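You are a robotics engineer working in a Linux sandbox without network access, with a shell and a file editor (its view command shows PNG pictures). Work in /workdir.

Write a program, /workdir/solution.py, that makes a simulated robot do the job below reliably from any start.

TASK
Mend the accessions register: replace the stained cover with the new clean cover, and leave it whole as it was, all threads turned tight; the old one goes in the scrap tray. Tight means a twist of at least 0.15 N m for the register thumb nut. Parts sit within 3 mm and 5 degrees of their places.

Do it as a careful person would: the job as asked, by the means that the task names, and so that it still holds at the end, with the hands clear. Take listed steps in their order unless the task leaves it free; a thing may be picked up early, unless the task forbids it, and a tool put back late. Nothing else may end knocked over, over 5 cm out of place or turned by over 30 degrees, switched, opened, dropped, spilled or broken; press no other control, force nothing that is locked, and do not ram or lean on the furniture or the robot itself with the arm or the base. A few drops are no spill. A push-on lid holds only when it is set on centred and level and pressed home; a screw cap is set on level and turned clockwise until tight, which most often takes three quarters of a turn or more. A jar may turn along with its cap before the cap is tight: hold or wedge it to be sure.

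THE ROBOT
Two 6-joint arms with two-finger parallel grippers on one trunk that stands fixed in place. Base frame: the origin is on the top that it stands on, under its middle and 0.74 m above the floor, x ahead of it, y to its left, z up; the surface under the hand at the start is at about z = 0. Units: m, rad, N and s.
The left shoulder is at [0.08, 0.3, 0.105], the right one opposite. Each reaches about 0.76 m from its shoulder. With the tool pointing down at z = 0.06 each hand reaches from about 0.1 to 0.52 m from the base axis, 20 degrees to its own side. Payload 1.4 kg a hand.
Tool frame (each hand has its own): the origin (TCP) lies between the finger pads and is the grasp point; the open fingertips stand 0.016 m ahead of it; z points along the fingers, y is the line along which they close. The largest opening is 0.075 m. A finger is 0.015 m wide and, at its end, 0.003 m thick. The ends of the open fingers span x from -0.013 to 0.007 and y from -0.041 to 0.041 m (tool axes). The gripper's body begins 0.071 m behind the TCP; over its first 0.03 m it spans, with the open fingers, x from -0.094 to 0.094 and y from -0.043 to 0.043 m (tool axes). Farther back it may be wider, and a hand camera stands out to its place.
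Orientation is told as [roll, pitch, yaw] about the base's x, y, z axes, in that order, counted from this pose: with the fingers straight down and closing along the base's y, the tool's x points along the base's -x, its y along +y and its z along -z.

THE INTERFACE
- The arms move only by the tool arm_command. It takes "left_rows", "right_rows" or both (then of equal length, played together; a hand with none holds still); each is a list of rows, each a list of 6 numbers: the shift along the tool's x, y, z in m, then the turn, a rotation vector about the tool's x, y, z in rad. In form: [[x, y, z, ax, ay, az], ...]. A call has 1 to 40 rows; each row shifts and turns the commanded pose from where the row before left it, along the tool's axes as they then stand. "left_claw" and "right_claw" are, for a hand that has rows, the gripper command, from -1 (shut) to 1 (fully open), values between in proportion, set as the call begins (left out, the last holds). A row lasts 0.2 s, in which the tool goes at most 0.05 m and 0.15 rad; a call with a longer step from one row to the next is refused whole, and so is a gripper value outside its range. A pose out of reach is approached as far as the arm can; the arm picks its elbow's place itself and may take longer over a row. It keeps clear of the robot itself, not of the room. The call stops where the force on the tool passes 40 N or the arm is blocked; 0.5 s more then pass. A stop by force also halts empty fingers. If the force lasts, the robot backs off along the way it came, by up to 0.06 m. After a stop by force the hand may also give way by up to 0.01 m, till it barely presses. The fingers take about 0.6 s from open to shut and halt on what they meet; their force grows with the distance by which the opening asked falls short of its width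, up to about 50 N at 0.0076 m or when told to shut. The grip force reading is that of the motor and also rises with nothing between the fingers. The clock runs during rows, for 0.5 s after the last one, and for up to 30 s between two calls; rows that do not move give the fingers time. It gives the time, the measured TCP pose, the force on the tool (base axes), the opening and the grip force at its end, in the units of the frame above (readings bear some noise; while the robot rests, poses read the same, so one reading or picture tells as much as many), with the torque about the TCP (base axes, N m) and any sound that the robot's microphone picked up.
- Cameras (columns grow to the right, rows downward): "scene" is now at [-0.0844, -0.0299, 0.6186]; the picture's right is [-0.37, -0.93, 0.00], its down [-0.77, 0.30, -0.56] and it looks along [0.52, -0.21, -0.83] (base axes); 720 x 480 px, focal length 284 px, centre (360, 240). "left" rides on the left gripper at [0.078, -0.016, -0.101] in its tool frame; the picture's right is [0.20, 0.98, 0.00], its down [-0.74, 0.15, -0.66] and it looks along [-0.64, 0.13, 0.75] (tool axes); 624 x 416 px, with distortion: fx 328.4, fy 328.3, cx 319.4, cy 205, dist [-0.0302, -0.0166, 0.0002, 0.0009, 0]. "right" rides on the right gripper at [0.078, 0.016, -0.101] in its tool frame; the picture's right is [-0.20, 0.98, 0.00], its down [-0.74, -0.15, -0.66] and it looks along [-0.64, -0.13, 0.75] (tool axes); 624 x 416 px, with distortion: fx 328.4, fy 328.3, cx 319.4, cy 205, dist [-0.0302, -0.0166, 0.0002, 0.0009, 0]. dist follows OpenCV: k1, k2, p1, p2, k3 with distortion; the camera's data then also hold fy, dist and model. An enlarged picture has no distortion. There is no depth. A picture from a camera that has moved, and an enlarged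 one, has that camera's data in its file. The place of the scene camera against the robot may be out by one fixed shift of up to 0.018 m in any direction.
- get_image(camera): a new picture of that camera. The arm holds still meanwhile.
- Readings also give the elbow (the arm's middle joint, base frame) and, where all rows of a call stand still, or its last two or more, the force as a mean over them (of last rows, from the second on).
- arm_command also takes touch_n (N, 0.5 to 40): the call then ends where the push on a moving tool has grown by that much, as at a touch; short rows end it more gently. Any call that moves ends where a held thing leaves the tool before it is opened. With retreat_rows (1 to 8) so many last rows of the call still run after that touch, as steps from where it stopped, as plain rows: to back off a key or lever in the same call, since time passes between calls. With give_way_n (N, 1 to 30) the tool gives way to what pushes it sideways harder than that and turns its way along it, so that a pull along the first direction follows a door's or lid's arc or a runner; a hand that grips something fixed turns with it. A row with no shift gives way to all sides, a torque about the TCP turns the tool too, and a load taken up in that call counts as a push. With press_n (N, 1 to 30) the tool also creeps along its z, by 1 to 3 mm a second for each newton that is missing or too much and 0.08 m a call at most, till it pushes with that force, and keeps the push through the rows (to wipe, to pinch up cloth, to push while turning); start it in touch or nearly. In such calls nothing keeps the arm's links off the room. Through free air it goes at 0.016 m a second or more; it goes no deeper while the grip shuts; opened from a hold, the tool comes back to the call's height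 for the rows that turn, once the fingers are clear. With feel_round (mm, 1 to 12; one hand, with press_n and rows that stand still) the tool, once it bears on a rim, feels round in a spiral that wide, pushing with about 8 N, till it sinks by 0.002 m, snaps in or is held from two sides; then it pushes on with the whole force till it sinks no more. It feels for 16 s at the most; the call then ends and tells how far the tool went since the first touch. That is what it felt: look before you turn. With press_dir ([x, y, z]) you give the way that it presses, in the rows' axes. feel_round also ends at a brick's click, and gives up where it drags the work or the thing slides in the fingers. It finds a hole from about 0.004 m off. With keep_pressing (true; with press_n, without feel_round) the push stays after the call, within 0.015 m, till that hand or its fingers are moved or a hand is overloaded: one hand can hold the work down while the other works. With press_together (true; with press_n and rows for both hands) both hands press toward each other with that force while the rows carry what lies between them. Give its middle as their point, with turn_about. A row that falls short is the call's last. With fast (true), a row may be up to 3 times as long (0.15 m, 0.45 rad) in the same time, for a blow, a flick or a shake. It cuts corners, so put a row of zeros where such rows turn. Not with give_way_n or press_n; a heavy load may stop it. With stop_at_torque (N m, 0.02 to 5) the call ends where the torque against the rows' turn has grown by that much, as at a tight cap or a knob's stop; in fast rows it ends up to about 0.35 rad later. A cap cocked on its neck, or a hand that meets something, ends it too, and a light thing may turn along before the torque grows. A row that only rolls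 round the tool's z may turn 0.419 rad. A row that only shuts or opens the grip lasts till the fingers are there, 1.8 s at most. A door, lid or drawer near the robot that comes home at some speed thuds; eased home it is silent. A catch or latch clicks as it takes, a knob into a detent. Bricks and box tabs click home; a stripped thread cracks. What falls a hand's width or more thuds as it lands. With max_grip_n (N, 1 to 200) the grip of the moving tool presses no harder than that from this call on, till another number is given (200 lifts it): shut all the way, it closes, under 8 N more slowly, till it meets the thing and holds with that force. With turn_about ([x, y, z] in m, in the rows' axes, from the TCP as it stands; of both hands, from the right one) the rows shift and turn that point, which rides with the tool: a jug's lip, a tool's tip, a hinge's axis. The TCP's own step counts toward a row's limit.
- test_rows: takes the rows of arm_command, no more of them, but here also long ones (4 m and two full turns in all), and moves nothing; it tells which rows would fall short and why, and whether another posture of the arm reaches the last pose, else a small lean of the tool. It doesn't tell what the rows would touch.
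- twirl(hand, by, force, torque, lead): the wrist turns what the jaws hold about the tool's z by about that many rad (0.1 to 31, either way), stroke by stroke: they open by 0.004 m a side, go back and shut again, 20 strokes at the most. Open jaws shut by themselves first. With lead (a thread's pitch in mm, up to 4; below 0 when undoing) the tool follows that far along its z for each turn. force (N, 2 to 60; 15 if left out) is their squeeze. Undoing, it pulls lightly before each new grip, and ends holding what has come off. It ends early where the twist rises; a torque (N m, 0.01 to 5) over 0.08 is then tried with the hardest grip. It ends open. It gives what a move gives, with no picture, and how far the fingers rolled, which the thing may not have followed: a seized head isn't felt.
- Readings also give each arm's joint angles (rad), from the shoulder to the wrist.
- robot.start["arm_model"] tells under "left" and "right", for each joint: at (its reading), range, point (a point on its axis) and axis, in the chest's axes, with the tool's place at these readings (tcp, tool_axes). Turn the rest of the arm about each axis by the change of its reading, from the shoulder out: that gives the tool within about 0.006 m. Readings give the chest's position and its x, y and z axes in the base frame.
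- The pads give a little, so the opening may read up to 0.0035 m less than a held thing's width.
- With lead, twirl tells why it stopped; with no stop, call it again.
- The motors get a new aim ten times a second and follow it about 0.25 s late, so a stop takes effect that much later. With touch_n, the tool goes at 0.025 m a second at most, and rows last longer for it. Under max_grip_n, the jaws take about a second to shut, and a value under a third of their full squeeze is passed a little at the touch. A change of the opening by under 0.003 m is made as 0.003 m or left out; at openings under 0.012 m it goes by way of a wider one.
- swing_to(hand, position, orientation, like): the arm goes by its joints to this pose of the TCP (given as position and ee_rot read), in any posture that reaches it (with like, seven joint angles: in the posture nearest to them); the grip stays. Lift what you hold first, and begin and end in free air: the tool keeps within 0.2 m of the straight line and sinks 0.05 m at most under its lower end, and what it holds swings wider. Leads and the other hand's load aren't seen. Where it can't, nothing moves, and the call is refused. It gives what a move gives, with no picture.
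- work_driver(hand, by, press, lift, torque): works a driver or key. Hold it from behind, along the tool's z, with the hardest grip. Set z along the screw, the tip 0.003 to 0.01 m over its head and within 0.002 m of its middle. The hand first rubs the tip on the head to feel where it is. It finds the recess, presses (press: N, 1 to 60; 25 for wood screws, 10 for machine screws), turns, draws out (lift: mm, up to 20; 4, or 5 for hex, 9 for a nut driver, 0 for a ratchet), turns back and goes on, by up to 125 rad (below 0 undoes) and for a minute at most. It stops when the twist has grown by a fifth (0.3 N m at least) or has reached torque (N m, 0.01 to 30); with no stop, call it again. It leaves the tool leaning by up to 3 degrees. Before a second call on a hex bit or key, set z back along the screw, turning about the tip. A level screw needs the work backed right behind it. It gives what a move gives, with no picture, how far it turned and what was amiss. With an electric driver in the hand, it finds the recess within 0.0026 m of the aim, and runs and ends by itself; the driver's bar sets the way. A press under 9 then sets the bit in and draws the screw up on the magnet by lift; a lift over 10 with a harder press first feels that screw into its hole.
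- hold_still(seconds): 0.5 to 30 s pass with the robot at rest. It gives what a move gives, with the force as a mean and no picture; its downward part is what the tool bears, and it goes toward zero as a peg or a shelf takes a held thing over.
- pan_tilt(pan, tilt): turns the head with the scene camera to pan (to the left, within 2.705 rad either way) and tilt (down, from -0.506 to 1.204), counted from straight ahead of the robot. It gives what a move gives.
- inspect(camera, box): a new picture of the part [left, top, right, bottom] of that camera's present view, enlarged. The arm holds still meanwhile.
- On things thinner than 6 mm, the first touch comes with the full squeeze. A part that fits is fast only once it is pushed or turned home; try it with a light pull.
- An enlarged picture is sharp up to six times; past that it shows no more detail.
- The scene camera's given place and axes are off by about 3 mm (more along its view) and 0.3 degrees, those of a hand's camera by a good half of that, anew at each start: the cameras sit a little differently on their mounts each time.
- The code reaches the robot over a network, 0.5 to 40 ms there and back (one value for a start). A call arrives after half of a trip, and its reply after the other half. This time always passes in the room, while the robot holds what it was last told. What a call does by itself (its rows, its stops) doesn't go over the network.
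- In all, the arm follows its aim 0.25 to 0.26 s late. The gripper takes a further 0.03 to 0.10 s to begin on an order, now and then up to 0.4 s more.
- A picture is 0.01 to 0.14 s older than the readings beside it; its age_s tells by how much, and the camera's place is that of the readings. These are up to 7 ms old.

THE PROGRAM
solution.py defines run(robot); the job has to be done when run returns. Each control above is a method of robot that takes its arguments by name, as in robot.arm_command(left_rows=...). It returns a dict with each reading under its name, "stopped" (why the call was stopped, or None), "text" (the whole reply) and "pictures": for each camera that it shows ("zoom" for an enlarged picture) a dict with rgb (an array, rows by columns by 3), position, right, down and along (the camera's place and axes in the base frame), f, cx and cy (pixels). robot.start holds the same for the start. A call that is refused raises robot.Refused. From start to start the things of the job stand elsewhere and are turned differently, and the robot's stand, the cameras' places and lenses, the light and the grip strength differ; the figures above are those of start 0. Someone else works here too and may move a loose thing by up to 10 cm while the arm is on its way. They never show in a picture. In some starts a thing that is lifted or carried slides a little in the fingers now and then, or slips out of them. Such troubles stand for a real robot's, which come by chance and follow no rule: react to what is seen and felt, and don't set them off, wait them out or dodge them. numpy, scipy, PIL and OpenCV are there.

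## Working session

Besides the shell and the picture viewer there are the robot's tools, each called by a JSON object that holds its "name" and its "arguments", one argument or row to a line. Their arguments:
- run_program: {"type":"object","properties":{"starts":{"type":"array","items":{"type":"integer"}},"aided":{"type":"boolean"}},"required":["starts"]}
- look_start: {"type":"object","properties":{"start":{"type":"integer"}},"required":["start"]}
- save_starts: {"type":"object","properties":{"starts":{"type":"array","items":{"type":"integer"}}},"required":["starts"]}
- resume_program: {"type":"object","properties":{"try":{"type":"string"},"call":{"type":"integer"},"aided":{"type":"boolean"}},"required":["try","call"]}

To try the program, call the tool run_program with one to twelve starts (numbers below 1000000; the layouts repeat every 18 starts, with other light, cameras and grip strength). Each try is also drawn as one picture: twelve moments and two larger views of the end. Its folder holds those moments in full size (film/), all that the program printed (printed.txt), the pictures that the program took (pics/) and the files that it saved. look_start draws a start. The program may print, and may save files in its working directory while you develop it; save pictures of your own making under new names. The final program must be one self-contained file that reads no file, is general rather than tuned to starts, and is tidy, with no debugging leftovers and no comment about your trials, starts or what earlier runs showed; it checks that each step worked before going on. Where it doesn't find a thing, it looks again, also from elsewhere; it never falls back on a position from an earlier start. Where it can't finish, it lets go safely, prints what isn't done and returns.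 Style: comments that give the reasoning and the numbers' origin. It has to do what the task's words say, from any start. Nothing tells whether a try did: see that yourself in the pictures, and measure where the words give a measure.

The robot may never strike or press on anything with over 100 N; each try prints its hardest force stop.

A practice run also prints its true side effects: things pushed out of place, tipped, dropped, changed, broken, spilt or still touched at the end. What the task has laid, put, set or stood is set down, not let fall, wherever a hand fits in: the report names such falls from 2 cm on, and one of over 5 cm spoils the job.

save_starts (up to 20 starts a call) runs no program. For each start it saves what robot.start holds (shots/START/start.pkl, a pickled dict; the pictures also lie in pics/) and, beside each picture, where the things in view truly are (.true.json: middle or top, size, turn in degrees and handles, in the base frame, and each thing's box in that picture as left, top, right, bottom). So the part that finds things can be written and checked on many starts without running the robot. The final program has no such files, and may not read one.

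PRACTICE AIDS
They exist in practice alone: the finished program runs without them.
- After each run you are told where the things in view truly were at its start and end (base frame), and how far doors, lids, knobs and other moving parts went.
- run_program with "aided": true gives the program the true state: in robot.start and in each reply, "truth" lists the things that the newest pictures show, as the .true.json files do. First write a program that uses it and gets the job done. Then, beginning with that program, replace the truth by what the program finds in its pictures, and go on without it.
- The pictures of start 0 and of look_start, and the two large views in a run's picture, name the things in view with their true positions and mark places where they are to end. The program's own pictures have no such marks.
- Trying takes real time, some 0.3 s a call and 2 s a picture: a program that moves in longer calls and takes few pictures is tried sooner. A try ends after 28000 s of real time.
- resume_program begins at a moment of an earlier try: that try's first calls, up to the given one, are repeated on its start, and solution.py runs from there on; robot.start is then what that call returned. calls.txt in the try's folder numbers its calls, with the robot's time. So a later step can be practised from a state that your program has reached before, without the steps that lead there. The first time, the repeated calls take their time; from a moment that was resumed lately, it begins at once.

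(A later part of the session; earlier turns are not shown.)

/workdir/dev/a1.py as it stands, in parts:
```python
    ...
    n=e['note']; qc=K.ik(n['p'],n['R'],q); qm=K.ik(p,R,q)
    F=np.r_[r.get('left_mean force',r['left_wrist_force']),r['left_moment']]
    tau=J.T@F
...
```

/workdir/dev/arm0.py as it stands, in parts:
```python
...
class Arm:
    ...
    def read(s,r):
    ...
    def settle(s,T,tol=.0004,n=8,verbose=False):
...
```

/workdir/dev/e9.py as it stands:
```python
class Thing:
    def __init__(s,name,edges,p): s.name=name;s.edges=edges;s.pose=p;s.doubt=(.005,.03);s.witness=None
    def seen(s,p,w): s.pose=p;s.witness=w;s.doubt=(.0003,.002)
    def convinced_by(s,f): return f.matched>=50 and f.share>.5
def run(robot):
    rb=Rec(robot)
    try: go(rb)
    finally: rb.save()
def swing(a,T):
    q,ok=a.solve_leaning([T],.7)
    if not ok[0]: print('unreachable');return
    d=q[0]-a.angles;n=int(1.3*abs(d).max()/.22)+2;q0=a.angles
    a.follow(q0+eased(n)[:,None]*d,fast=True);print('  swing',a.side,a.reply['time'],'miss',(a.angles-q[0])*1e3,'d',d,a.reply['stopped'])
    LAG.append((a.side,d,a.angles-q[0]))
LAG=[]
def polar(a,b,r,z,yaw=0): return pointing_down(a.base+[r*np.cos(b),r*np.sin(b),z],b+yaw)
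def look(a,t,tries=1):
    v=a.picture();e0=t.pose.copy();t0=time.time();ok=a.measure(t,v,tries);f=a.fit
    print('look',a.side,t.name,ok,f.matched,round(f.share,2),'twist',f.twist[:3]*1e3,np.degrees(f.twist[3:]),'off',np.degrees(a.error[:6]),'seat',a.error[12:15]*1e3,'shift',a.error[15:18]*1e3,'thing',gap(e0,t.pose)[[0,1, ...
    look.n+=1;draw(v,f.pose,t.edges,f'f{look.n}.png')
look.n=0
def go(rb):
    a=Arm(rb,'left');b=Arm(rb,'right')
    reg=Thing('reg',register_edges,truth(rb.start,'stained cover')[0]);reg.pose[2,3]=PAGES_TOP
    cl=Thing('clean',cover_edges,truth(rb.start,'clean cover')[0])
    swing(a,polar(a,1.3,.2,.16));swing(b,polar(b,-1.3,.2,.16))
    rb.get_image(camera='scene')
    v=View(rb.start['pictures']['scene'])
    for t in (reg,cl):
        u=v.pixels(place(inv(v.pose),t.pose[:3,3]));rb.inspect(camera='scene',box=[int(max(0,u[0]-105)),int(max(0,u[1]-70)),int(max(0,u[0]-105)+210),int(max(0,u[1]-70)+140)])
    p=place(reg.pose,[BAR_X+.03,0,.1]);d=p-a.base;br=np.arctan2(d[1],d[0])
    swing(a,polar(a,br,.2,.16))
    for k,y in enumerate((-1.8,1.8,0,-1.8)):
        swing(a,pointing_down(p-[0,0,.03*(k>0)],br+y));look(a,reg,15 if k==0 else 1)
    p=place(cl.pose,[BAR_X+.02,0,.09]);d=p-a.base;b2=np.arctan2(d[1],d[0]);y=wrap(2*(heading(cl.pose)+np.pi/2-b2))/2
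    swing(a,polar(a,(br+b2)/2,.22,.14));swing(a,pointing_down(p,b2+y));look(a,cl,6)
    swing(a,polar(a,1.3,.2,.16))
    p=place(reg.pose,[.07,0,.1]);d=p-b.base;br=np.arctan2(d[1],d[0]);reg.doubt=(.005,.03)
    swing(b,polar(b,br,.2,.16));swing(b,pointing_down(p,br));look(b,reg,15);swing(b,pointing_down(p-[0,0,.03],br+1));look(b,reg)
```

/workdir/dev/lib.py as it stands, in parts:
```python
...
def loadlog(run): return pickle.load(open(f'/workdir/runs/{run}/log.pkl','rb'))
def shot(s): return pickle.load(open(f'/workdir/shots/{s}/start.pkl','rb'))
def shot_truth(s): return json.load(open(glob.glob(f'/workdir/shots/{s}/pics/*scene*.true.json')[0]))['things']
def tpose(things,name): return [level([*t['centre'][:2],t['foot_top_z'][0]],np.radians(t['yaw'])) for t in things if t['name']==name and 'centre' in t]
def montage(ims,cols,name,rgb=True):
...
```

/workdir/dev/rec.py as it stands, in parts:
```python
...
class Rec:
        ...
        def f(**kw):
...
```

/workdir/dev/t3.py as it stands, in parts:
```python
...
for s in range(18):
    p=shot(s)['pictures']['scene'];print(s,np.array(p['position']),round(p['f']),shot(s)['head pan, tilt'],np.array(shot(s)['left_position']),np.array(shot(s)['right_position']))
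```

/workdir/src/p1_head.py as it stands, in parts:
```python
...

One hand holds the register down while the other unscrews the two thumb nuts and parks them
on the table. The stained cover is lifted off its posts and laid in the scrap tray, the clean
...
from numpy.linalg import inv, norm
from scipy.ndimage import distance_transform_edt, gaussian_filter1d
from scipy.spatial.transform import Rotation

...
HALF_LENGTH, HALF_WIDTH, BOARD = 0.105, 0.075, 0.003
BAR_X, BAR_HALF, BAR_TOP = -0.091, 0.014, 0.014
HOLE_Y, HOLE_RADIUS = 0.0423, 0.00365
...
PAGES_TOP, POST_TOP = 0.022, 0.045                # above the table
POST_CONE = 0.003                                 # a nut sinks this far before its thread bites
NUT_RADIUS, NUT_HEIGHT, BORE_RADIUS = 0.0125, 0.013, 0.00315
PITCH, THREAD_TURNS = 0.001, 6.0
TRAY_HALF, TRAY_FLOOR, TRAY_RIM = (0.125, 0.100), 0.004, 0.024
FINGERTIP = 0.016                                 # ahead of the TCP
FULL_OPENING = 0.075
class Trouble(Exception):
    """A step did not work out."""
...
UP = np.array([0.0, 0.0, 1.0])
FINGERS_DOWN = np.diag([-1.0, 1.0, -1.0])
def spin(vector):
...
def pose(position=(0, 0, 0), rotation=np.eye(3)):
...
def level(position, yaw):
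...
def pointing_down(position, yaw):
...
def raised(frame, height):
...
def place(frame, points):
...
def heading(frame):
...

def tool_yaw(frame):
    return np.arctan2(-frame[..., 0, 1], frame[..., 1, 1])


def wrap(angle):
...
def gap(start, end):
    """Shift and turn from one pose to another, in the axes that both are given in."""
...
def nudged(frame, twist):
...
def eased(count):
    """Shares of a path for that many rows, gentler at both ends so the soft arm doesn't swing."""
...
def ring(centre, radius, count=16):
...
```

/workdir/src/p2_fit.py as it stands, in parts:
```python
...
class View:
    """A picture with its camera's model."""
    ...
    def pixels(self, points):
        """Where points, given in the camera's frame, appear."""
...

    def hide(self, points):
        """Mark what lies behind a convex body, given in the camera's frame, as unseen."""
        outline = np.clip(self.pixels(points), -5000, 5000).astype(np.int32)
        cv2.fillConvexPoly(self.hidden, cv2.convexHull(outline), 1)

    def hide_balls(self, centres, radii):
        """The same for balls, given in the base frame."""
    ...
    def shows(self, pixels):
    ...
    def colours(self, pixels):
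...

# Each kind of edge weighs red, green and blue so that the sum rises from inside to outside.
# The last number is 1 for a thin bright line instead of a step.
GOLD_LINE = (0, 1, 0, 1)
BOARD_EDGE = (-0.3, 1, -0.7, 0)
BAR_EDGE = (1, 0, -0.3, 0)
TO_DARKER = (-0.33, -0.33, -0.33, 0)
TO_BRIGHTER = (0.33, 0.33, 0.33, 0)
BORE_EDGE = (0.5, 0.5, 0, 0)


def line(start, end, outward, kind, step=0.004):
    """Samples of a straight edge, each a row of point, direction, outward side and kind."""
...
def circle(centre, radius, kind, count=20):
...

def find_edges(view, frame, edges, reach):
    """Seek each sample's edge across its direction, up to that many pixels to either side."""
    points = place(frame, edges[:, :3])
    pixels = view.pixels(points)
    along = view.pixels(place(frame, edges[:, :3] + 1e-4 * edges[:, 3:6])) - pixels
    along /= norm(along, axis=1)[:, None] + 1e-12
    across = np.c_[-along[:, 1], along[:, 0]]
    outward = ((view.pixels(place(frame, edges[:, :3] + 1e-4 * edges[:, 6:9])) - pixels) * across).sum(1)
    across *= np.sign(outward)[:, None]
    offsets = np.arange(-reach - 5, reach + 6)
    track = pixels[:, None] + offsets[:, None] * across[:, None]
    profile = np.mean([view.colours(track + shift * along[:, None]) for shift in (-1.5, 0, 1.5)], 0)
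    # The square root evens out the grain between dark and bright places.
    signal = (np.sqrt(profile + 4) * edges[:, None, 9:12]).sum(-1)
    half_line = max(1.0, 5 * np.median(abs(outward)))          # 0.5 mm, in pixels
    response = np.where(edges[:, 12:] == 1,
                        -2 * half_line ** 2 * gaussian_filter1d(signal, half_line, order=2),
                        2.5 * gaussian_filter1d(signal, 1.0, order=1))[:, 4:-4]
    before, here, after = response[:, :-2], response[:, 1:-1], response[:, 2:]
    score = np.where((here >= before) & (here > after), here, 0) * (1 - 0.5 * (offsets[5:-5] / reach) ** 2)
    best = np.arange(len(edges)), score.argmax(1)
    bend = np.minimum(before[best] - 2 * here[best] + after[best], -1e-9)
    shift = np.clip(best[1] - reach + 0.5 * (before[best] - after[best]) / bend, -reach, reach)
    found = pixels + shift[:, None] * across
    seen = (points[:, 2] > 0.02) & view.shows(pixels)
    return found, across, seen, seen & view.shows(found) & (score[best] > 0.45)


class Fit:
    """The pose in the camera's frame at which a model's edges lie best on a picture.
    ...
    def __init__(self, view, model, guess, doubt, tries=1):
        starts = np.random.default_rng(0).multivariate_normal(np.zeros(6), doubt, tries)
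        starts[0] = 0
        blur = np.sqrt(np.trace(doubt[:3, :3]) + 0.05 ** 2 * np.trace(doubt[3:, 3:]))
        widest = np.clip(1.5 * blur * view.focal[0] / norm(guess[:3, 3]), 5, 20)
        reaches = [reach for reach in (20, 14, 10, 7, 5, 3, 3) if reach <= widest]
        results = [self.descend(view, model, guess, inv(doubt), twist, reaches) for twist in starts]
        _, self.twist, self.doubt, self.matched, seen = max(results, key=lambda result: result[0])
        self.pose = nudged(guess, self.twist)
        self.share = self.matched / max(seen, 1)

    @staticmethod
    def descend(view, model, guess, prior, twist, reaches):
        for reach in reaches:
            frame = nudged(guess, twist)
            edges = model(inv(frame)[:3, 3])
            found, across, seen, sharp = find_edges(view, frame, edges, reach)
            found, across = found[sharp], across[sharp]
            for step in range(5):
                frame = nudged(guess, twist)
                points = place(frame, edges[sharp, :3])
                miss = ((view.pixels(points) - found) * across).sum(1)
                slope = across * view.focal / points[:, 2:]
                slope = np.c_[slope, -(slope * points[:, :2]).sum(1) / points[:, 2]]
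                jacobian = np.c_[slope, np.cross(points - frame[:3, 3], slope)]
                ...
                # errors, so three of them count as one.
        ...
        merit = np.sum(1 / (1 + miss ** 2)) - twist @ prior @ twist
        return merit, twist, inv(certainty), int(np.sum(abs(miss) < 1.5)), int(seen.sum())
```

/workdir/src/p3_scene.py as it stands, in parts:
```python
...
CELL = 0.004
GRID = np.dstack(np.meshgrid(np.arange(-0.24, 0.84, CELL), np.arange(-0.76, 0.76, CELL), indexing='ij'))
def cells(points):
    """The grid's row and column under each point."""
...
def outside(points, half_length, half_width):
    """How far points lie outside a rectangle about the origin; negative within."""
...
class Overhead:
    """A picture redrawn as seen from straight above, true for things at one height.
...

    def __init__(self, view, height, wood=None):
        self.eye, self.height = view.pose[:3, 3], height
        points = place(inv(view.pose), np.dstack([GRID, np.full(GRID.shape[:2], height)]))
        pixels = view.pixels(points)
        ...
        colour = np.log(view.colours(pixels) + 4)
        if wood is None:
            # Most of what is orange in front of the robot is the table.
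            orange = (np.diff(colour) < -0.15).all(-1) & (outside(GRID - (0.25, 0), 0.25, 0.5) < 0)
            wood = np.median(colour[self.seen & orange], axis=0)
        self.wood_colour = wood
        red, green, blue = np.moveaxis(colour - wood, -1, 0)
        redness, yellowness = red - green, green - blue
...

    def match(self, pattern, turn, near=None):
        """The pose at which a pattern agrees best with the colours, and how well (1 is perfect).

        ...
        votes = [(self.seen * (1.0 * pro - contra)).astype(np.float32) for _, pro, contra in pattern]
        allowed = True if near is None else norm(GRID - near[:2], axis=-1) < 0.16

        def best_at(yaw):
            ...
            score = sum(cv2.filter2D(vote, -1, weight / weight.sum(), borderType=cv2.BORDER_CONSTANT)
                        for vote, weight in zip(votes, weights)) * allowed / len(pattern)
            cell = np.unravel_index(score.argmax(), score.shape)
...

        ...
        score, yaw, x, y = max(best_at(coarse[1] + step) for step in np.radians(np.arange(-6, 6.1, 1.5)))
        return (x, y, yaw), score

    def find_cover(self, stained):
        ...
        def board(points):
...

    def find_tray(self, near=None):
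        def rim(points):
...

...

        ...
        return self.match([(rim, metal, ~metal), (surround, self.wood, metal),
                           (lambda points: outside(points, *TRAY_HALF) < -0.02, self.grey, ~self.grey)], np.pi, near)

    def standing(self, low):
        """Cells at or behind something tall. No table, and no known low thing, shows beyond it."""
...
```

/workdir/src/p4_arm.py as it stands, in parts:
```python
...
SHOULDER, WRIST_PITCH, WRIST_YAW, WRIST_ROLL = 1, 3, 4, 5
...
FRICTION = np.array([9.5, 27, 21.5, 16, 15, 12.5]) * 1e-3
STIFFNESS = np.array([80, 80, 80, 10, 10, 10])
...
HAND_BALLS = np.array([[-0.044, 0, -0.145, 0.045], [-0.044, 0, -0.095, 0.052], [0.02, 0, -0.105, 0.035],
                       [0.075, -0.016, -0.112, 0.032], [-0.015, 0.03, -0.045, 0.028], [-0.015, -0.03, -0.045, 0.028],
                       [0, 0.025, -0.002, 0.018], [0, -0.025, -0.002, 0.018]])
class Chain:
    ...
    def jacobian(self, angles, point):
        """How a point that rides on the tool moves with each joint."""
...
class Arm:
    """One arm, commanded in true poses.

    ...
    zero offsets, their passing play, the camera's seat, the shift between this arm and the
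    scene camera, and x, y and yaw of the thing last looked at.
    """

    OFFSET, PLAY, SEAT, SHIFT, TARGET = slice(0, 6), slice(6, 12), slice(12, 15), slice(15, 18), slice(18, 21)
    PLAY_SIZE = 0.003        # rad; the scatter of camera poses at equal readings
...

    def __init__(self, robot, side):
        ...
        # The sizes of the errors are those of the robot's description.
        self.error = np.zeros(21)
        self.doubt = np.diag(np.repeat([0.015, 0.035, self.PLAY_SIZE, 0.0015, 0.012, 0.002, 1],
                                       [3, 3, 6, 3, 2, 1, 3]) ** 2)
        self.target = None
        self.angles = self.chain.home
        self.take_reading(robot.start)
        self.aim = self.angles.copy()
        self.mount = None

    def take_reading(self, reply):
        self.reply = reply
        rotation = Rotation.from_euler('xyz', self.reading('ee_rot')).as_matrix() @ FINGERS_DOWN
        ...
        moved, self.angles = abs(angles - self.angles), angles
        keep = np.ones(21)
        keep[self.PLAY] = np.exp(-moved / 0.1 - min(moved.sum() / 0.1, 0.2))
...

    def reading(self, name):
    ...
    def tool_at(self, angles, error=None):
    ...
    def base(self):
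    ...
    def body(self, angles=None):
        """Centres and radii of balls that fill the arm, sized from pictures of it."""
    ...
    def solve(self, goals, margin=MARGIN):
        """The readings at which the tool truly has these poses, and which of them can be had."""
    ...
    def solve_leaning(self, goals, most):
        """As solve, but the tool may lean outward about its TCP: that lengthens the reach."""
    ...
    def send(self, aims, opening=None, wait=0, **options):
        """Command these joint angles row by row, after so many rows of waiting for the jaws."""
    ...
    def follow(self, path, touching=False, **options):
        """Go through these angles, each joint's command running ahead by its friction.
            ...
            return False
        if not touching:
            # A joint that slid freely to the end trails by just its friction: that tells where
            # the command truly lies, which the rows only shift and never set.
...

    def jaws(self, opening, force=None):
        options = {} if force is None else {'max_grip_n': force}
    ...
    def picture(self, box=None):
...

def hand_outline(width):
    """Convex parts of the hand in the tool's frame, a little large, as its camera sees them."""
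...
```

View /workdir/tmp/c.png

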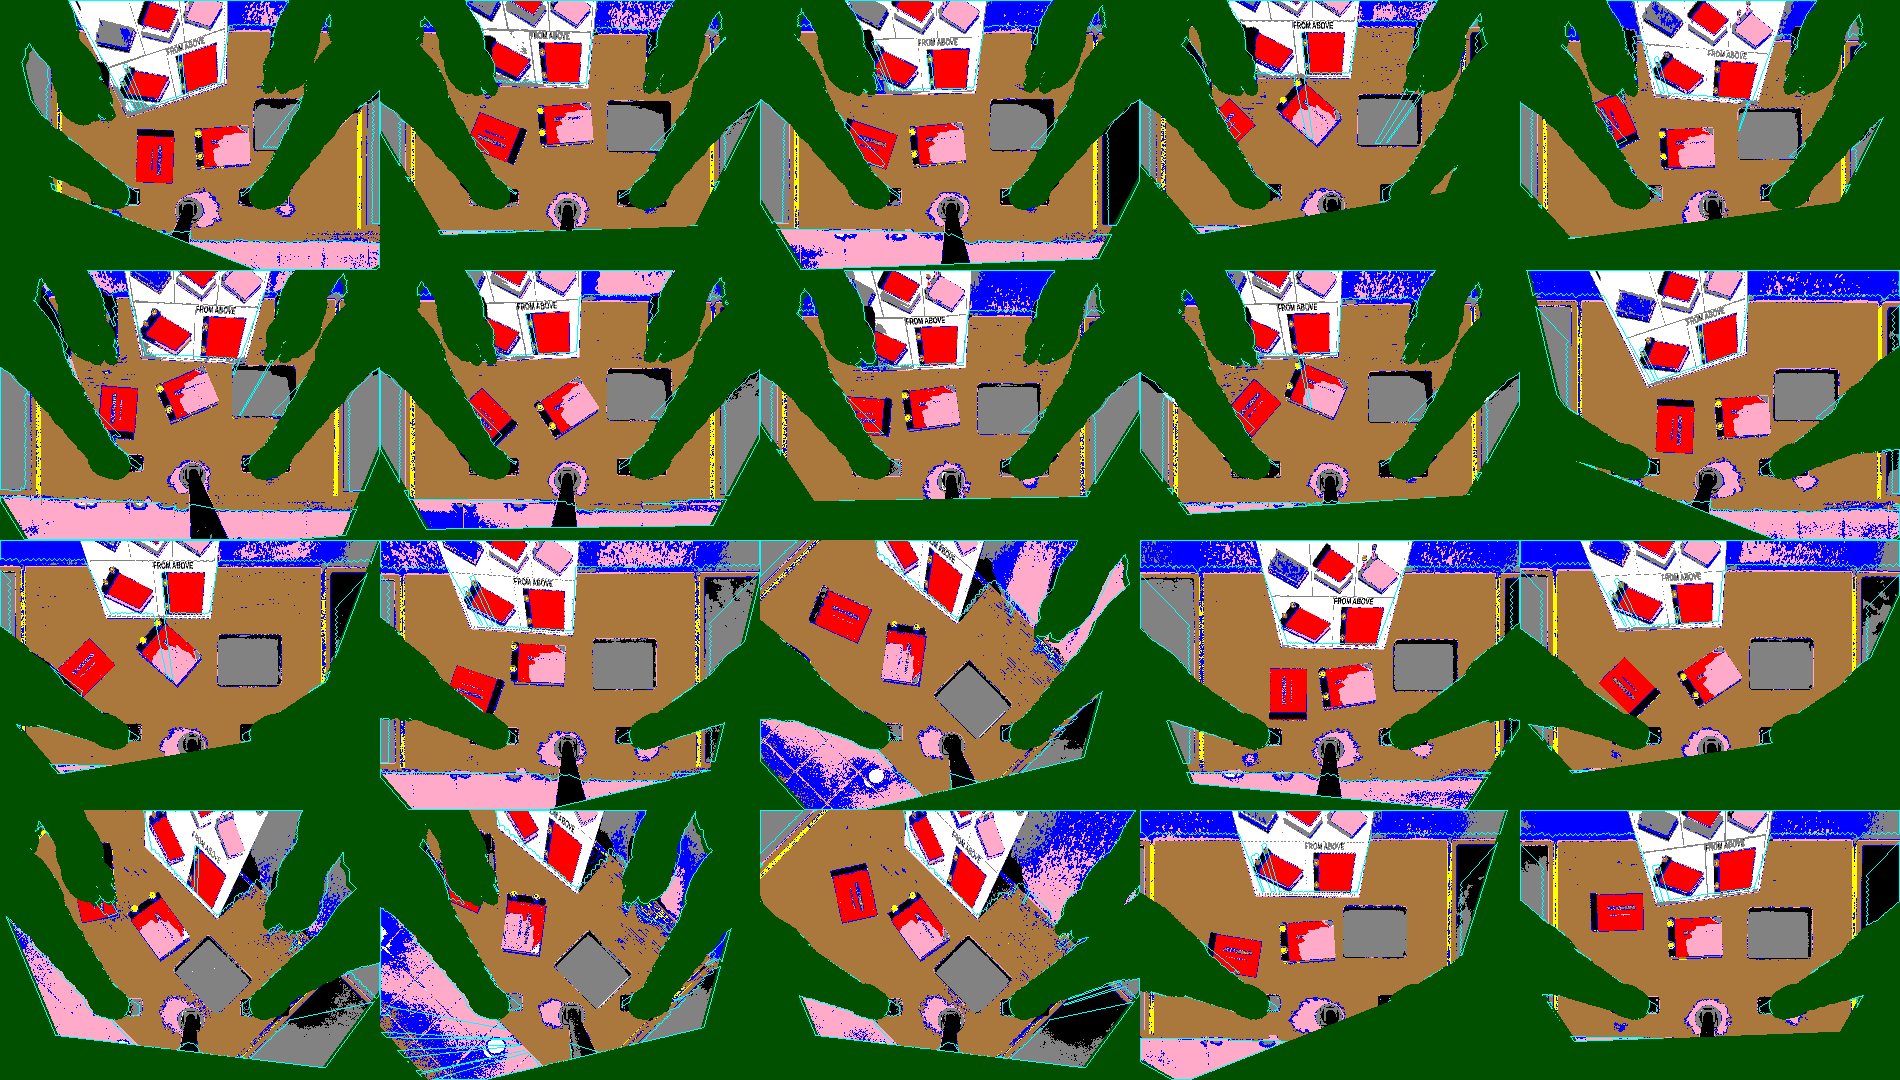

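```bash
cd /workdir && python3 - <<'E'
s=open('/workdir/src/p2_fit.py').read()
s=s.replace('''# Each kind of edge weighs red, green and blue so that the sum rises from inside to outside.
# The last number is 1 for a thin bright line instead of a step.
GOLD_LINE = (0, 1, 0, 1)
BOARD_EDGE = (-0.3, 1, -0.7, 0)
BAR_EDGE = (1, 0, -0.3, 0)
TO_DARKER = (-0.33, -0.33, -0.33, 0)
TO_BRIGHTER = (0.33, 0.33, 0.33, 0)
BORE_EDGE = (0.5, 0.5, 0, 0)
''','''# Each kind of edge weighs red, green and blue so that the sum rises from inside to outside.
# Polished brass mirrors its surroundings, so on it any change of colour counts.
STEP, THIN_LINE, ANY_CHANGE = 0, 1, 2
GOLD_LINE = (0, 1, 0, THIN_LINE)
BOARD_EDGE = (-0.3, 1, -0.7, STEP)
BAR_EDGE = (1, 0, -0.3, STEP)
TO_DARKER = (-0.33, -0.33, -0.33, STEP)
TO_BRIGHTER = (0.33, 0.33, 0.33, STEP)
BRASS_EDGE = (0, 0, 0, ANY_CHANGE)
''')
s=s.replace('''def find_edges(''','''def nut_edges(eye):
    """The nut's top face, which ends at the roots of the knurl, its bore, and its near foot."""
    top = NUT_HEIGHT * UP
    foot = circle(0 * UP, NUT_RADIUS - 0.0002, BRASS_EDGE, 48)
    facing = (foot[:, 6:8] * (eye - foot[:, :3])[:, :2]).sum(1) > 0.3 * norm(eye[:2])
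    return np.vstack([circle(top, NUT_RADIUS - 0.0004, BRASS_EDGE, 48),
                      circle(top, BORE_RADIUS, BRASS_EDGE, 32), foot[facing]])


def find_edges(''')
s=s.replace('''    signal = (np.sqrt(profile + 4) * edges[:, None, 9:12]).sum(-1)
    half_line = max(1.0, 5 * np.median(abs(outward)))          # 0.5 mm, in pixels
    response = np.where(edges[:, 12:] == 1,
                        -2 * half_line ** 2 * gaussian_filter1d(signal, half_line, order=2),
                        2.5 * gaussian_filter1d(signal, 1.0, order=1))[:, 4:-4]
''','''    profile = np.sqrt(profile + 4)
    signal = (profile * edges[:, None, 9:12]).sum(-1)
    half_line = max(1.0, 5 * np.median(abs(outward)))          # 0.5 mm, in pixels
    response = np.choose(edges[:, 12:].astype(int), [
        2.5 * gaussian_filter1d(signal, 1.0, order=1),
        -2 * half_line ** 2 * gaussian_filter1d(signal, half_line, order=2),
        2.5 * norm(gaussian_filter1d(profile, 1.2, axis=1, order=1), axis=-1)])[:, 4:-4]
''')
s=s.replace('''        _, self.twist, self.doubt, self.matched, seen = max(results, key=lambda result: result[0])
        self.pose = nudged(guess, self.twist)
        self.share = self.matched / max(seen, 1)
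''','''        _, self.twist, self.doubt, matched, seen = max(results, key=lambda result: result[0])
        self.pose = nudged(guess, self.twist)
        # Lengthwise and crosswise edges must both agree, or a thing that has been pushed along
        # one of its sides would pass.
        self.matched = len(matched)
        self.share = min(np.sum(abs(matched[:, 3 + axis]) > 0.7) / max(np.sum(abs(seen[:, 3 + axis]) > 0.7), 16)
                         for axis in (0, 1))
''')
s=s.replace('''        return merit, twist, inv(certainty), int(np.sum(abs(miss) < 1.5)), int(seen.sum())''','''        return merit, twist, inv(certainty), edges[sharp][abs(miss) < 1.5], edges[seen]''')
open('/workdir/src/p2_fit.py','w').write(s)
E
cat >> dev/lib.py <<'E'
def draw(view,frame,model,name=None):
    im=view.image.astype('u1');E=model(inv(frame)[:3,3]);found,across,seen,sharp=find_edges(view,frame,E,3);u=view.pixels(place(frame,E[:,:3]))
    good=sharp&(abs(((u-found)*across).sum(1))<1.5)
    for p,s,g in zip(u,seen,good):
        if s: cv2.circle(im,(int(round(p[0])),int(round(p[1]))),1,(0,255,0) if g else (0,128,255),-1)
    if name: cv2.imwrite(name,im[...,::-1])
    return im
class R: pass
E
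cat > dev/t5.py <<'E'
exec(open('/workdir/dev/lib.py').read())
# visibility of things for rest postures
for r,z,b in ((.17,.24,0),(.17,.2,0),(.14,.2,0),(.2,.28,0),(.17,.24,.7),(.22,.2,.8)):
  out=[]
  for s in range(18):
    rb=R();rb.start=shot(s);v=View(rb.start['pictures']['scene'])
    for side,sg in (('left',-1),('right',1)):
        a=Arm(rb,side);bb=b*sg*(side=='left');q,ok=a.solve_leaning([pointing_down(a.base+[r*np.cos(bb),r*np.sin(bb),z],bb)],.9);c,rr=a.body(q);v.hide_balls(c[0],rr+.006)
    P=np.array([[x,y,0] for x in np.linspace(-.1,.1,9) for y in np.linspace(-.07,.07,7)])
    out.append([v.shows(v.pixels(place(inv(v.pose)@tpose(shot_truth(s),n)[0],P))).mean() for n in ('clean cover','scrap tray')])
  print(r,z,b,ok,q[0],'tilt',np.arccos(-a.tool_at(q)[0,2,2]).round(2),'maxr',(norm((c[0]-a.base)[:,:2],axis=1)+rr).max().round(3));print((np.array(out).T*100).astype(int))
# nut fits
ims=[]
for run in ('010_start2','011_start2','009_start2'):
    L=loadlog(run);rb=R();rb.start=shot(2);a=Arm(rb,'left');n=0
    for e in L['log']:
        if 'left_position' in e['r']: a.take_reading(e['r'])
        if e['name']=='inspect':
            n+=1
            if n%6: continue
            rb.inspect=lambda camera,box:e['r'];v=a.picture([0]*4)
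            g=inv(a.mount)@pose((0,0,.018),FINGERS_DOWN);D=np.diag([.003]*3+[.05]*3)**2;t0=time.time();f=Fit(v,nut_edges,g,D,8)
            T=a.mount@f.pose;print(run,n,round(a.width,4),f.matched,round(f.share,2),T[:3,3]*1e3,np.degrees(T[:2,2]),np.sqrt(np.diag(f.doubt))[:3]*1e3,round(time.time()-t0,2))
            ims.append(draw(v,f.pose,nut_edges)[170:416,180:440])
montage(ims[:28],7,'tmp/m.png')
E
python3 dev/t5.py
```

```text
0.17 0.24 0 [ True] [ 0.    -0.47   1.706  1.485  1.571  0.   ] tilt 0.42 maxr 0.223
[[100  93 100 100 100 100  69 100  79  92  95  93  95  87 100  73 100  49]
 [ 77 100 100 100 100  90 100 100 100 100 100 100 100 100 100 100 100 100]]
0.17 0.2 0 [ True] [ 0.    -0.364  1.8    1.486  1.571  0.   ] tilt 0.22 maxr 0.26
[[100  93  96 100  96 100  44 100  53  84  95  87  95  73  95  53  98  33]
 [ 55  93  96  96  96  66 100  95 100 100  96 100  96 100 100  96  96 100]]
0.14 0.2 0 [ True] [ 0.    -0.539  1.894  1.487  1.571  0.   ] tilt 0.3 maxr 0.216
[[100  93  96 100  84 100  28 100  50  68  95  63  88  92  80  66  92  57]
 [ 50  95  96  96  96  57 100  95 100 100  96 100  96 100 100  96  96 100]]
0.2 0.28 0 [ True] [ 0.    -0.392  1.517  1.477  1.571  0.   ] tilt 0.54 maxr 0.241
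[[100  93 100 100 100 100  93 100 100  90  95 100  95  95 100  98 100  61]
 [100 100 100 100 100 100 100 100 100 100 100 100 100 100 100 100 100 100]]
0.17 0.24 0.7 [ True] [ 0.    -0.47   1.706  1.485  1.571  0.   ] tilt 0.42 maxr 0.223
[[100  76  71  76  69 100   9  68  20  61  71  57  79   0  57   3  57   0]
 [ 77 100 100 100 100  90 100 100 100 100 100 100 100 100 100 100 100 100]]
0.22 0.2 0.8 [ True] [ 0.    -0.132  1.63   1.484  1.571  0.   ] tilt 0.16 maxr 0.321
[[ 93  68  52  63  68  92  44  49  34  60  71  57  68  28  63  22  47  44]
 [ 88  98 100 100 100  95 100 100 100 100 100 100 100 100 100 100 100 100]]
010_start2 6 0.0235 43 0.56 [-1.471  0.551 17.231] [-1.395  0.486] [0.212 0.089 1.148] 0.1
010_start2 12 0.0235 51 0.59 [-1.634  0.256 15.828] [-3.079 -0.   ] [0.243 0.084 0.736] 0.1
010_start2 18 0.0238 50 0.58 [-0.97   0.88  18.528] [-1.086 -0.08 ] [0.185 0.081 0.623] 0.09
010_start2 24 0.0235 39 0.46 [-1.483  0.348 16.953] [-0.297  0.507] [0.316 0.131 1.94 ] 0.1
010_start2 30 0.0235 40 0.53 [-0.979  0.276 16.274] [-0.569  0.687] [0.261 0.135 1.974] 0.09
010_start2 36 0.0238 42 0.54 [-1.212  0.336 16.473] [-0.855  0.135] [0.252 0.141 1.957] 0.09
010_start2 42 0.0238 46 0.59 [-1.234  0.18  17.005] [-1.476  0.64 ] [0.304 0.118 2.181] 0.09
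011_start2 6 0.0233 57 0.7 [ 1.937  1.467 23.102] [0.565 0.81 ] [0.152 0.103 0.516] 0.09
011_start2 12 0.0233 54 0.61 [ 2.159  1.316 22.528] [-0.397  0.63 ] [0.158 0.113 0.521] 0.09
011_start2 18 0.0233 57 0.66 [ 2.259  1.504 22.688] [-0.285 -0.171] [0.144 0.095 0.493] 0.09
011_start2 24 0.0233 49 0.57 [ 2.766  1.163 21.879] [-0.526 -0.217] [0.222 0.116 0.757] 0.09
011_start2 30 0.0235 27 0.24 [ 1.657  2.015 17.712] [-1.42  -0.025] [0.166 0.283 0.898] 0.09
011_start2 36 0.0233 24 0.24 [ 0.43   2.643 17.121] [-0.406  0.755] [0.143 0.255 1.029] 0.1
011_start2 42 0.0233 46 0.54 [ 3.18   1.497 23.278] [1.995 1.075] [0.181 0.159 0.68 ] 0.09
011_start2 48 0.0233 28 0.22 [-0.086  2.454 17.862] [-0.743  1.603] [0.158 0.167 0.696] 0.09
011_start2 54 0.023 28 0.21 [-0.314  2.544 18.989] [-1.865 -0.029] [0.203 0.239 0.947] 0.09
009_start2 6 0.0235 39 0.51 [-1.787  0.819 17.073] [-1.35  0.3 ] [0.217 0.131 1.743] 0.1
009_start2 12 0.0235 40 0.51 [-2.096  0.801 16.956] [-0.13  0.84] [0.178 0.095 0.696] 0.09
```

View /workdir/tmp/m.png

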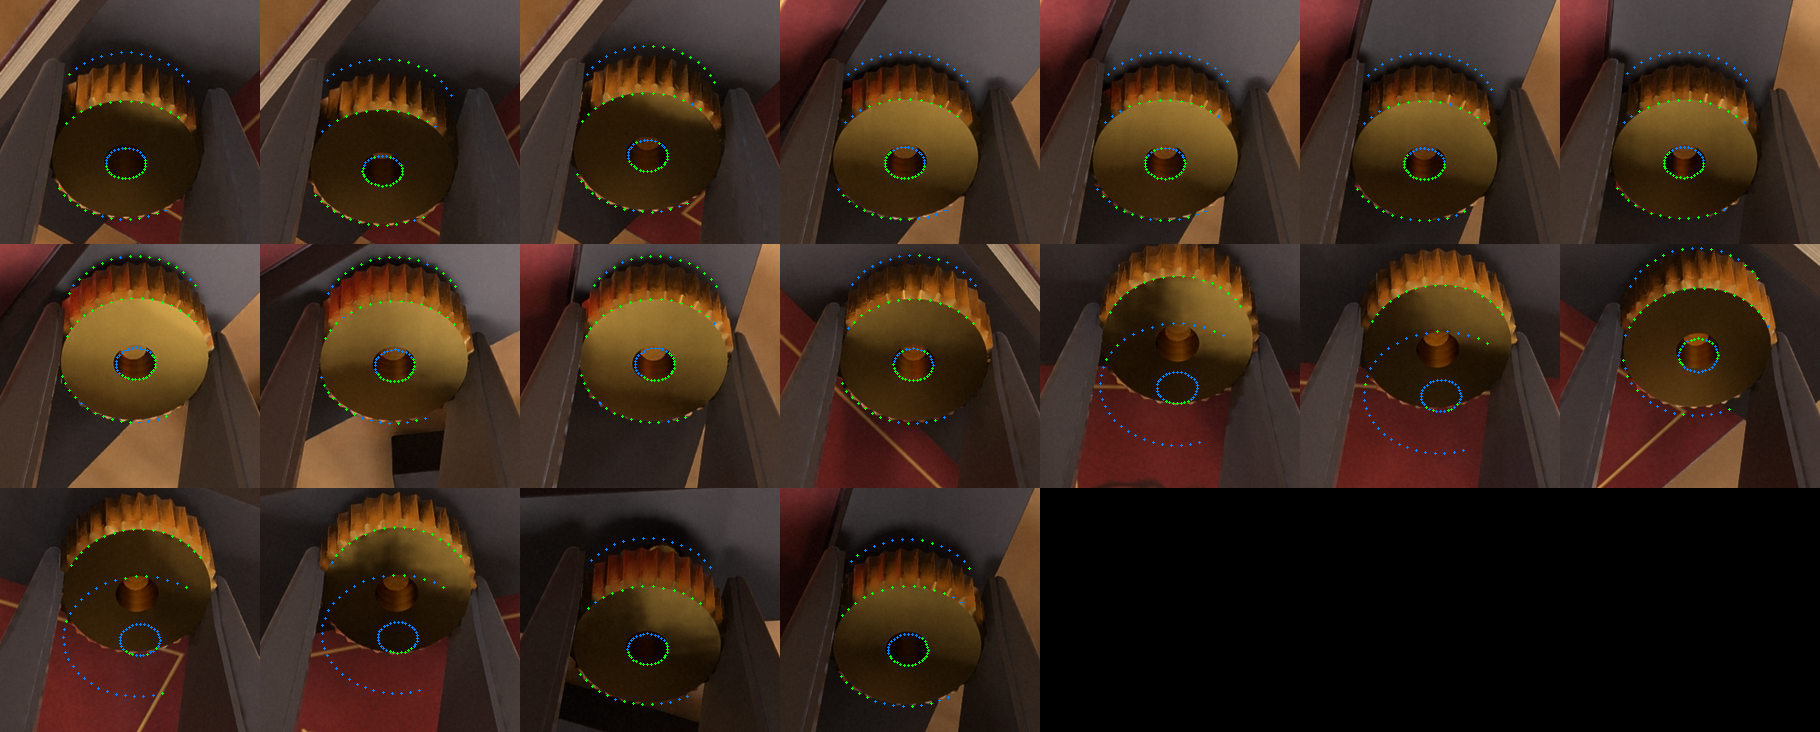

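```bash
cd /workdir && cat > dev/t6.py <<'E'
exec(open('/workdir/dev/lib.py').read())
tops=[];sides=[]
for s in (0,1,6,8,9,13,17,22,23,29,30,33):
    L=loadlog(f'012_start{s}');rb=R();rb.start=L['start'];a=Arm(rb,'left');T=tpose(L['start']['truth'],'stained cover')[0];n=0
    for e in L['log']:
        if 'left_position' in e['r']: a.take_reading(e['r'])
        if e['name']=='get_image' and e['kw']['camera']=='left':
            n+=1
            if n not in (2,3,4): continue
            rb.get_image=lambda camera:e['r'];v=a.picture();f=Fit(v,register_edges,inv(v.pose)@T,np.diag([.008]*3+[.04]*3)**2,15)
            if f.share<.6: continue
            eye=inv(f.pose)[:3,3]
            for y in (-HOLE_Y,HOLE_Y):
                c=np.array([BAR_X,y,BAR_TOP]);d=(eye-c)[:2];ang=np.arctan2(d[1],d[0])
                F=f.pose@level(c,ang)
                if norm(d)>.07 or not v.shows(v.pixels(place(F,ring((0,0,.01),.014)))).all(): continue
                g=np.arange(-.016,.016,.0001);X,Y=np.meshgrid(g,g,indexing='ij');tops.append(v.colours(v.pixels(place(F,np.dstack([X,Y,0*X+.013])))))
                Z,A=np.meshgrid(np.arange(.02,-.012,-.0001),g/.0125*.7,indexing='ij');sides.append(v.colours(v.pixels(place(F,np.dstack([.0122*np.cos(A),.0122*np.sin(A),Z])))))
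print(len(tops))
def mark(im):
    im=im.astype('u1').copy()
    for r in (30,120): cv2.circle(im,(160,160),r,(0,255,0),1)
    return im
def mark2(im):
    im=im.astype('u1').copy()
    for z in (0,3,13): cv2.line(im,(0,200-10*z),(320,200-10*z),(0,255,0),1)
    return im
montage([mark(t) for t in tops[:12:2]]+[mark2(t) for t in sides[:12:2]],6,'tmp/m.png')
E
python3 dev/t6.py
```

```text
3
```

View /workdir/tmp/m.png

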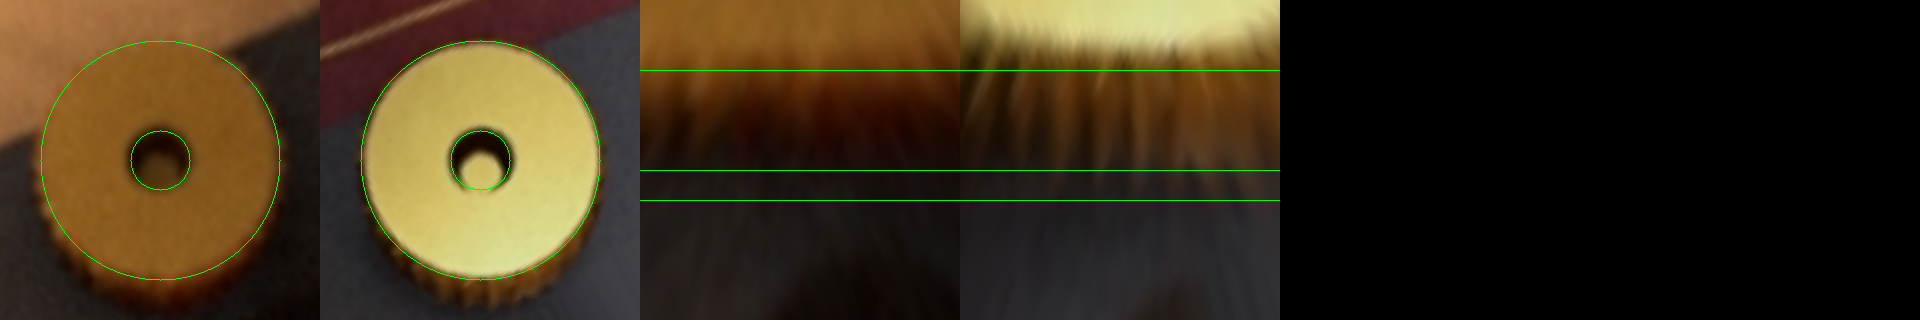

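```bash
cd /workdir && python3 - <<'E'
s=open('/workdir/src/p1_head.py').read()
s=s.replace('''NUT_RADIUS, NUT_HEIGHT, BORE_RADIUS = 0.0125, 0.013, 0.00315
''','''NUT_RADIUS, NUT_HEIGHT, NUT_HUB = 0.0122, 0.013, 0.0028
NUT_FACE, BORE_RADIUS = 0.0117, 0.00325
''')
s=s.replace('''from scipy.ndimage import distance_transform_edt, gaussian_filter1d
''','''from scipy.ndimage import binary_closing, binary_fill_holes, distance_transform_edt, gaussian_filter1d
from scipy.spatial.distance import cdist
''')
s=s.replace('''def tool_yaw(frame):''','''def bearing(vector):
    return np.arctan2(vector[1], vector[0])


def tilt_of(frame):
    return np.arccos(min(abs(frame[2, 2]), 1))


def tool_yaw(frame):''')
open('/workdir/src/p1_head.py','w').write(s)

s=open('/workdir/src/p2_fit.py').read()
s=s.replace("circle(0 * UP, NUT_RADIUS - 0.0002, BRASS_EDGE, 48)","circle(NUT_HUB * UP, NUT_RADIUS, BRASS_EDGE, 48)").replace("circle(top, NUT_RADIUS - 0.0004, BRASS_EDGE, 48),\n                      circle","circle(top, NUT_FACE, BRASS_EDGE, 48), circle")
open('/workdir/src/p2_fit.py','w').write(s)

s=open('/workdir/src/p3_scene.py').read()
s=s[:s.index("    def standing(self, low):")]
s=s.replace("def match(self, pattern, turn, near=None):","def match(self, pattern, turn):").replace("        allowed = True if near is None else norm(GRID - near[:2], axis=-1) < 0.16\n","").replace(" * allowed / len(pattern)"," / len(pattern)").replace("def find_tray(self, near=None):","def find_tray(self):").replace(", np.pi, near)",", np.pi)")
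s=s.replace("        return (x, y, yaw), score\n","        return level((x, y, 0), yaw), score\n").replace("        self.eye, self.height = view.pose[:3, 3], height\n","")
s=s.replace('''    def __init__(self, view, height, wood=None):''','''    def __init__(self, view, height):''').replace('''        if wood is None:
            # Most of what is orange in front of the robot is the table.
            orange = (np.diff(colour) < -0.15).all(-1) & (outside(GRID - (0.25, 0), 0.25, 0.5) < 0)
            wood = np.median(colour[self.seen & orange], axis=0)
        self.wood_colour = wood
''','''        # Most of what is orange in front of the robot is the table.
        orange = (np.diff(colour) < -0.15).all(-1) & (outside(GRID - (0.25, 0), 0.25, 0.5) < 0)
        wood = np.median(colour[self.seen & orange], axis=0)
''')
s+='''
class Thing:
    """A part of the job: where it is believed to be, and how surely."""

    def __init__(self, name, edges, half_size):
        self.name, self.edges, self.half_size = name, edges, half_size
        self.pose = self.doubt = self.witness = None

    def lies(self, frame, shift, tilt=0.0):
        """Note a pose that is good to that shift. With no doubt of its tilt, its height is known too."""
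        self.pose, self.witness = frame, None
        self.doubt = np.array([shift, shift, 0.1 * tilt, tilt, tilt, 6 * shift])

    def distance(self, points):
        """How far points, seen from above, lie outside its outline."""
        return outside((points[..., :2] - self.pose[:2, 3]) @ self.pose[:2, :2], *self.half_size)


class Room:
    """Where the table is, and where something tall stands on it: the leaflet, by its white paper."""

    LEAN = 0.35          # the leaflet leans back by 0.5 m per m; only part of that is counted on

    def __init__(self):
        self.table = np.zeros(GRID.shape[:2], bool)
        self.tall = np.zeros(GRID.shape[:2], np.uint8)
        self.distance = np.ones(GRID.shape[:2])

    def add(self, overhead, low_things):
        low = np.any([thing.distance(GRID) < 0.01 for thing in low_things], axis=0)
        self.table |= binary_fill_holes(binary_closing(overhead.seen & overhead.wood | low, iterations=3))
        paper = binary_closing(overhead.seen & overhead.white & ~low, iterations=2)
        for outline in cv2.findContours(paper.astype(np.uint8), cv2.RETR_EXTERNAL, cv2.CHAIN_APPROX_SIMPLE)[0]:
            if cv2.contourArea(outline) * CELL ** 2 > 0.01:
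                cv2.fillConvexPoly(self.tall, cv2.convexHull(outline), 1)
        if self.tall.any():
            self.distance = CELL * (distance_transform_edt(1 - self.tall) - distance_transform_edt(self.tall))

    def clearance(self, points):
        return self.distance[cells(points)] + self.LEAN * points[..., 2]


'''
open('/workdir/src/p3_scene.py','w').write(s)

s=open('/workdir/src/p4_arm.py').read()
s=s.replace("and x, y and yaw of the thing last looked at.","and the pose of the thing last looked at.").replace("slice(18, 21)","slice(18, 24)").replace("np.zeros(21)","np.zeros(24)").replace("np.ones(21)","np.ones(24)").replace("[3, 3, 6, 3, 2, 1, 3]","[3, 3, 6, 3, 2, 1, 6]").replace("0.012, 0.002, 1]","0.012, 0.002, 0]")
s=s.replace("        self.target = None\n","        self.target = self.mount = None\n        self.load = self.held = None      # the thing in the jaws, and its pose in the camera's frame\n").replace("        self.mount = None\n\n    def take_reading","\n    def take_reading")
s=s.replace("        if not touching:\n","        if not touching and not options.get('fast'):\n")
i=s.index("    def jaws(self");j=s.index("def hand_outline")
s=s[:i]+'''    def settle(self, goal, point=(0, 0, 0), within=0.0015):
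        """Go straight to a pose, and again while a point of the tool is farther than that from its place."""
        for _ in range(3):
            if norm(place(goal, point) - place(self.tool, point)) < within and norm(gap(self.tool, goal)[3:]) < 0.12:
                return
            self.line(goal, step=0.015)

    def jaws(self, opening, force=None):
        options = {} if force is None else {'max_grip_n': force}
        self.send(self.aim[None], opening=opening, **options)

    # ---- looking

    def picture(self, around=None):
        """A picture from the hand's camera, or an enlarged one about a point of the base frame."""
        if around is None:
            view = self.lens = View(self.robot.get_image(camera=self.side)['pictures'][self.side])
        else:
            box = self.lens.box(place(inv(self.camera()), around), 240)
            view = View(self.robot.inspect(camera=self.side, box=box)['pictures']['zoom'])
        self.mount = inv(self.read_pose) @ self.lens.pose if self.mount is None else self.mount
        for part in hand_outline(self.width):
            view.hide(place(inv(self.mount), part))
        return view

    def camera(self, error=None):
        error = self.error if error is None else error
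        return self.tool_at(self.angles, error)[0] @ pose(error[self.SEAT]) @ self.mount

    @property
    def grip(self):
        """The tool's pose in the frame of its load."""
        return inv(pose(self.error[self.SEAT]) @ self.mount @ self.held)

    def measure(self, thing, view, tries=1):
        """Fit a thing that lies still. That corrects both its pose and the arm's errors."""
        error, doubt = self.error.copy(), self.doubt.copy()
        if self.target is not thing or thing.witness is not self:
            doubt[self.TARGET], doubt[:, self.TARGET] = 0, 0
        doubt[self.TARGET, self.TARGET] += np.diag(thing.doubt ** 2)

        def sighted(state):
            return inv(self.camera(state)) @ nudged(thing.pose, state[self.TARGET])

        guess = sighted(error)
        slope = np.array([gap(guess, sighted(error + 1e-5 * unit)) / 1e-5 for unit in np.eye(24)]).T
        spread = slope @ doubt @ slope.T
        fit = Fit(view, thing.edges, guess, spread, tries)
        if not fit.convincing:
            return False
        gain = doubt @ slope.T @ inv(spread)
        for _ in range(3):            # repeated, because errors of degrees are not quite linear
            error = error + gain @ gap(sighted(error), fit.pose)
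        thing.lies(nudged(thing.pose, error[self.TARGET]), 0.0004)
        thing.witness, self.target, error[self.TARGET] = self, thing, 0
        self.error, self.doubt = error, doubt - gain @ (spread - fit.doubt) @ gain.T
        return True


'''+s[j:]
s=s.replace("self.target = self.mount = None","self.target = self.mount = self.lens = None")
open('/workdir/src/p4_arm.py','w').write(s)

s=open('/workdir/src/p2_fit.py').read()
s=s.replace('''    def hide(self, points):''','''    def box(self, point, width):
        """A part of the picture, that many pixels wide, about a point in the camera's frame."""
        size = np.array([width, width * 2 // 3])
        corner = np.clip(self.pixels(point) - size / 2, 0, self.size - size).astype(int)
        return np.r_[corner, corner + size].tolist()

    def hide(self, points):''')
s=s.replace('''                         for axis in (0, 1))
''','''                         for axis in (0, 1))
        self.convincing = self.matched >= 35 and self.share > 0.4
''')
open('/workdir/src/p2_fit.py','w').write(s)
E
cat > src/p5_bench.py <<'E'
# ------------------------------------------------------------------- looking round and moving

REST = np.array([0, -0.55, 1.45, 1.45, np.pi / 2, 0])    # folded up within 0.22 m of its base
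COVER_SIZE = HALF_LENGTH, HALF_WIDTH
COVER_RIM = np.array([(x, y, 0) for x in np.linspace(-1, 1, 5) for y in np.linspace(-1, 1, 4)
                      if max(abs(x), abs(y)) == 1]) * (*COVER_SIZE, 0)
POSTS = np.array([(BAR_X, -HOLE_Y, BAR_TOP), (BAR_X, HOLE_Y, BAR_TOP)])     # in a cover's frame
POLE = np.array([(0, 0, 0.02), (-0.02, 0, 0.1), (-0.04, 0, 0.18)])          # the head's, as balls
SPACE = 0.03             # kept round a moving arm, which strays by up to 0.015 m from its path


class Bench:
    """The robot at its table: what is known of the things, and how to get about among them."""

    def __init__(self, robot):
        self.robot = robot
        self.arms = [Arm(robot, side) for side in ('left', 'right')]
        self.room = Room()
        self.register = Thing('register', register_edges, COVER_SIZE)
        self.old = Thing('stained cover', cover_edges, COVER_SIZE)
        self.new = Thing('clean cover', cover_edges, COVER_SIZE)
        self.tray = Thing('scrap tray', None, TRAY_HALF)
        self.nuts = [Thing('thumb nut', nut_edges, (NUT_RADIUS, NUT_RADIUS)) for _ in POSTS]
        self.top = self.old                   # the cover that is on the posts, if any
        self.head = View(robot.start['pictures']['scene'])
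        self.eye_error = None                 # how much higher the scene camera is than it says

    def other(self, arm):
        return self.arms[arm is self.arms[0]]

    # ---- the scene camera

    def scene(self, around=None, span=0.36):
        """A picture from the head, or an enlarged one of that span about a point."""
        if around is None:
            view = self.head = View(self.robot.get_image(camera='scene')['pictures']['scene'])
        else:
            point = place(inv(self.head.pose), around)
            box = self.head.box(point, int(span * self.head.focal[0] / point[2]))
            view = View(self.robot.inspect(camera='scene', box=box)['pictures']['zoom'])
        view.pose[2, 3] += self.eye_error or 0
        for arm in self.arms:
            centres, radii = arm.body()
            view.hide_balls(centres[0], radii + 0.006)
        return view

    def fit_in_scene(self, edges, guess, height_doubt, tilt_doubt):
        view = self.scene(guess[:3, 3])
        axes = np.kron(np.eye(2), view.pose[:3, :3])
        doubt = np.diag(np.array([0.008, 0.008, height_doubt, tilt_doubt, tilt_doubt, 0.06]) ** 2)
        fit = Fit(view, edges, inv(view.pose) @ guess, axes.T @ doubt @ axes, tries=16)
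        return view.pose @ fit.pose if fit.convincing else None

    def spot_cover(self, cover):
        """Find a cover. One that is on the posts gives the register's pose."""
        bound = cover is self.top
        height = PAGES_TOP if bound else 0
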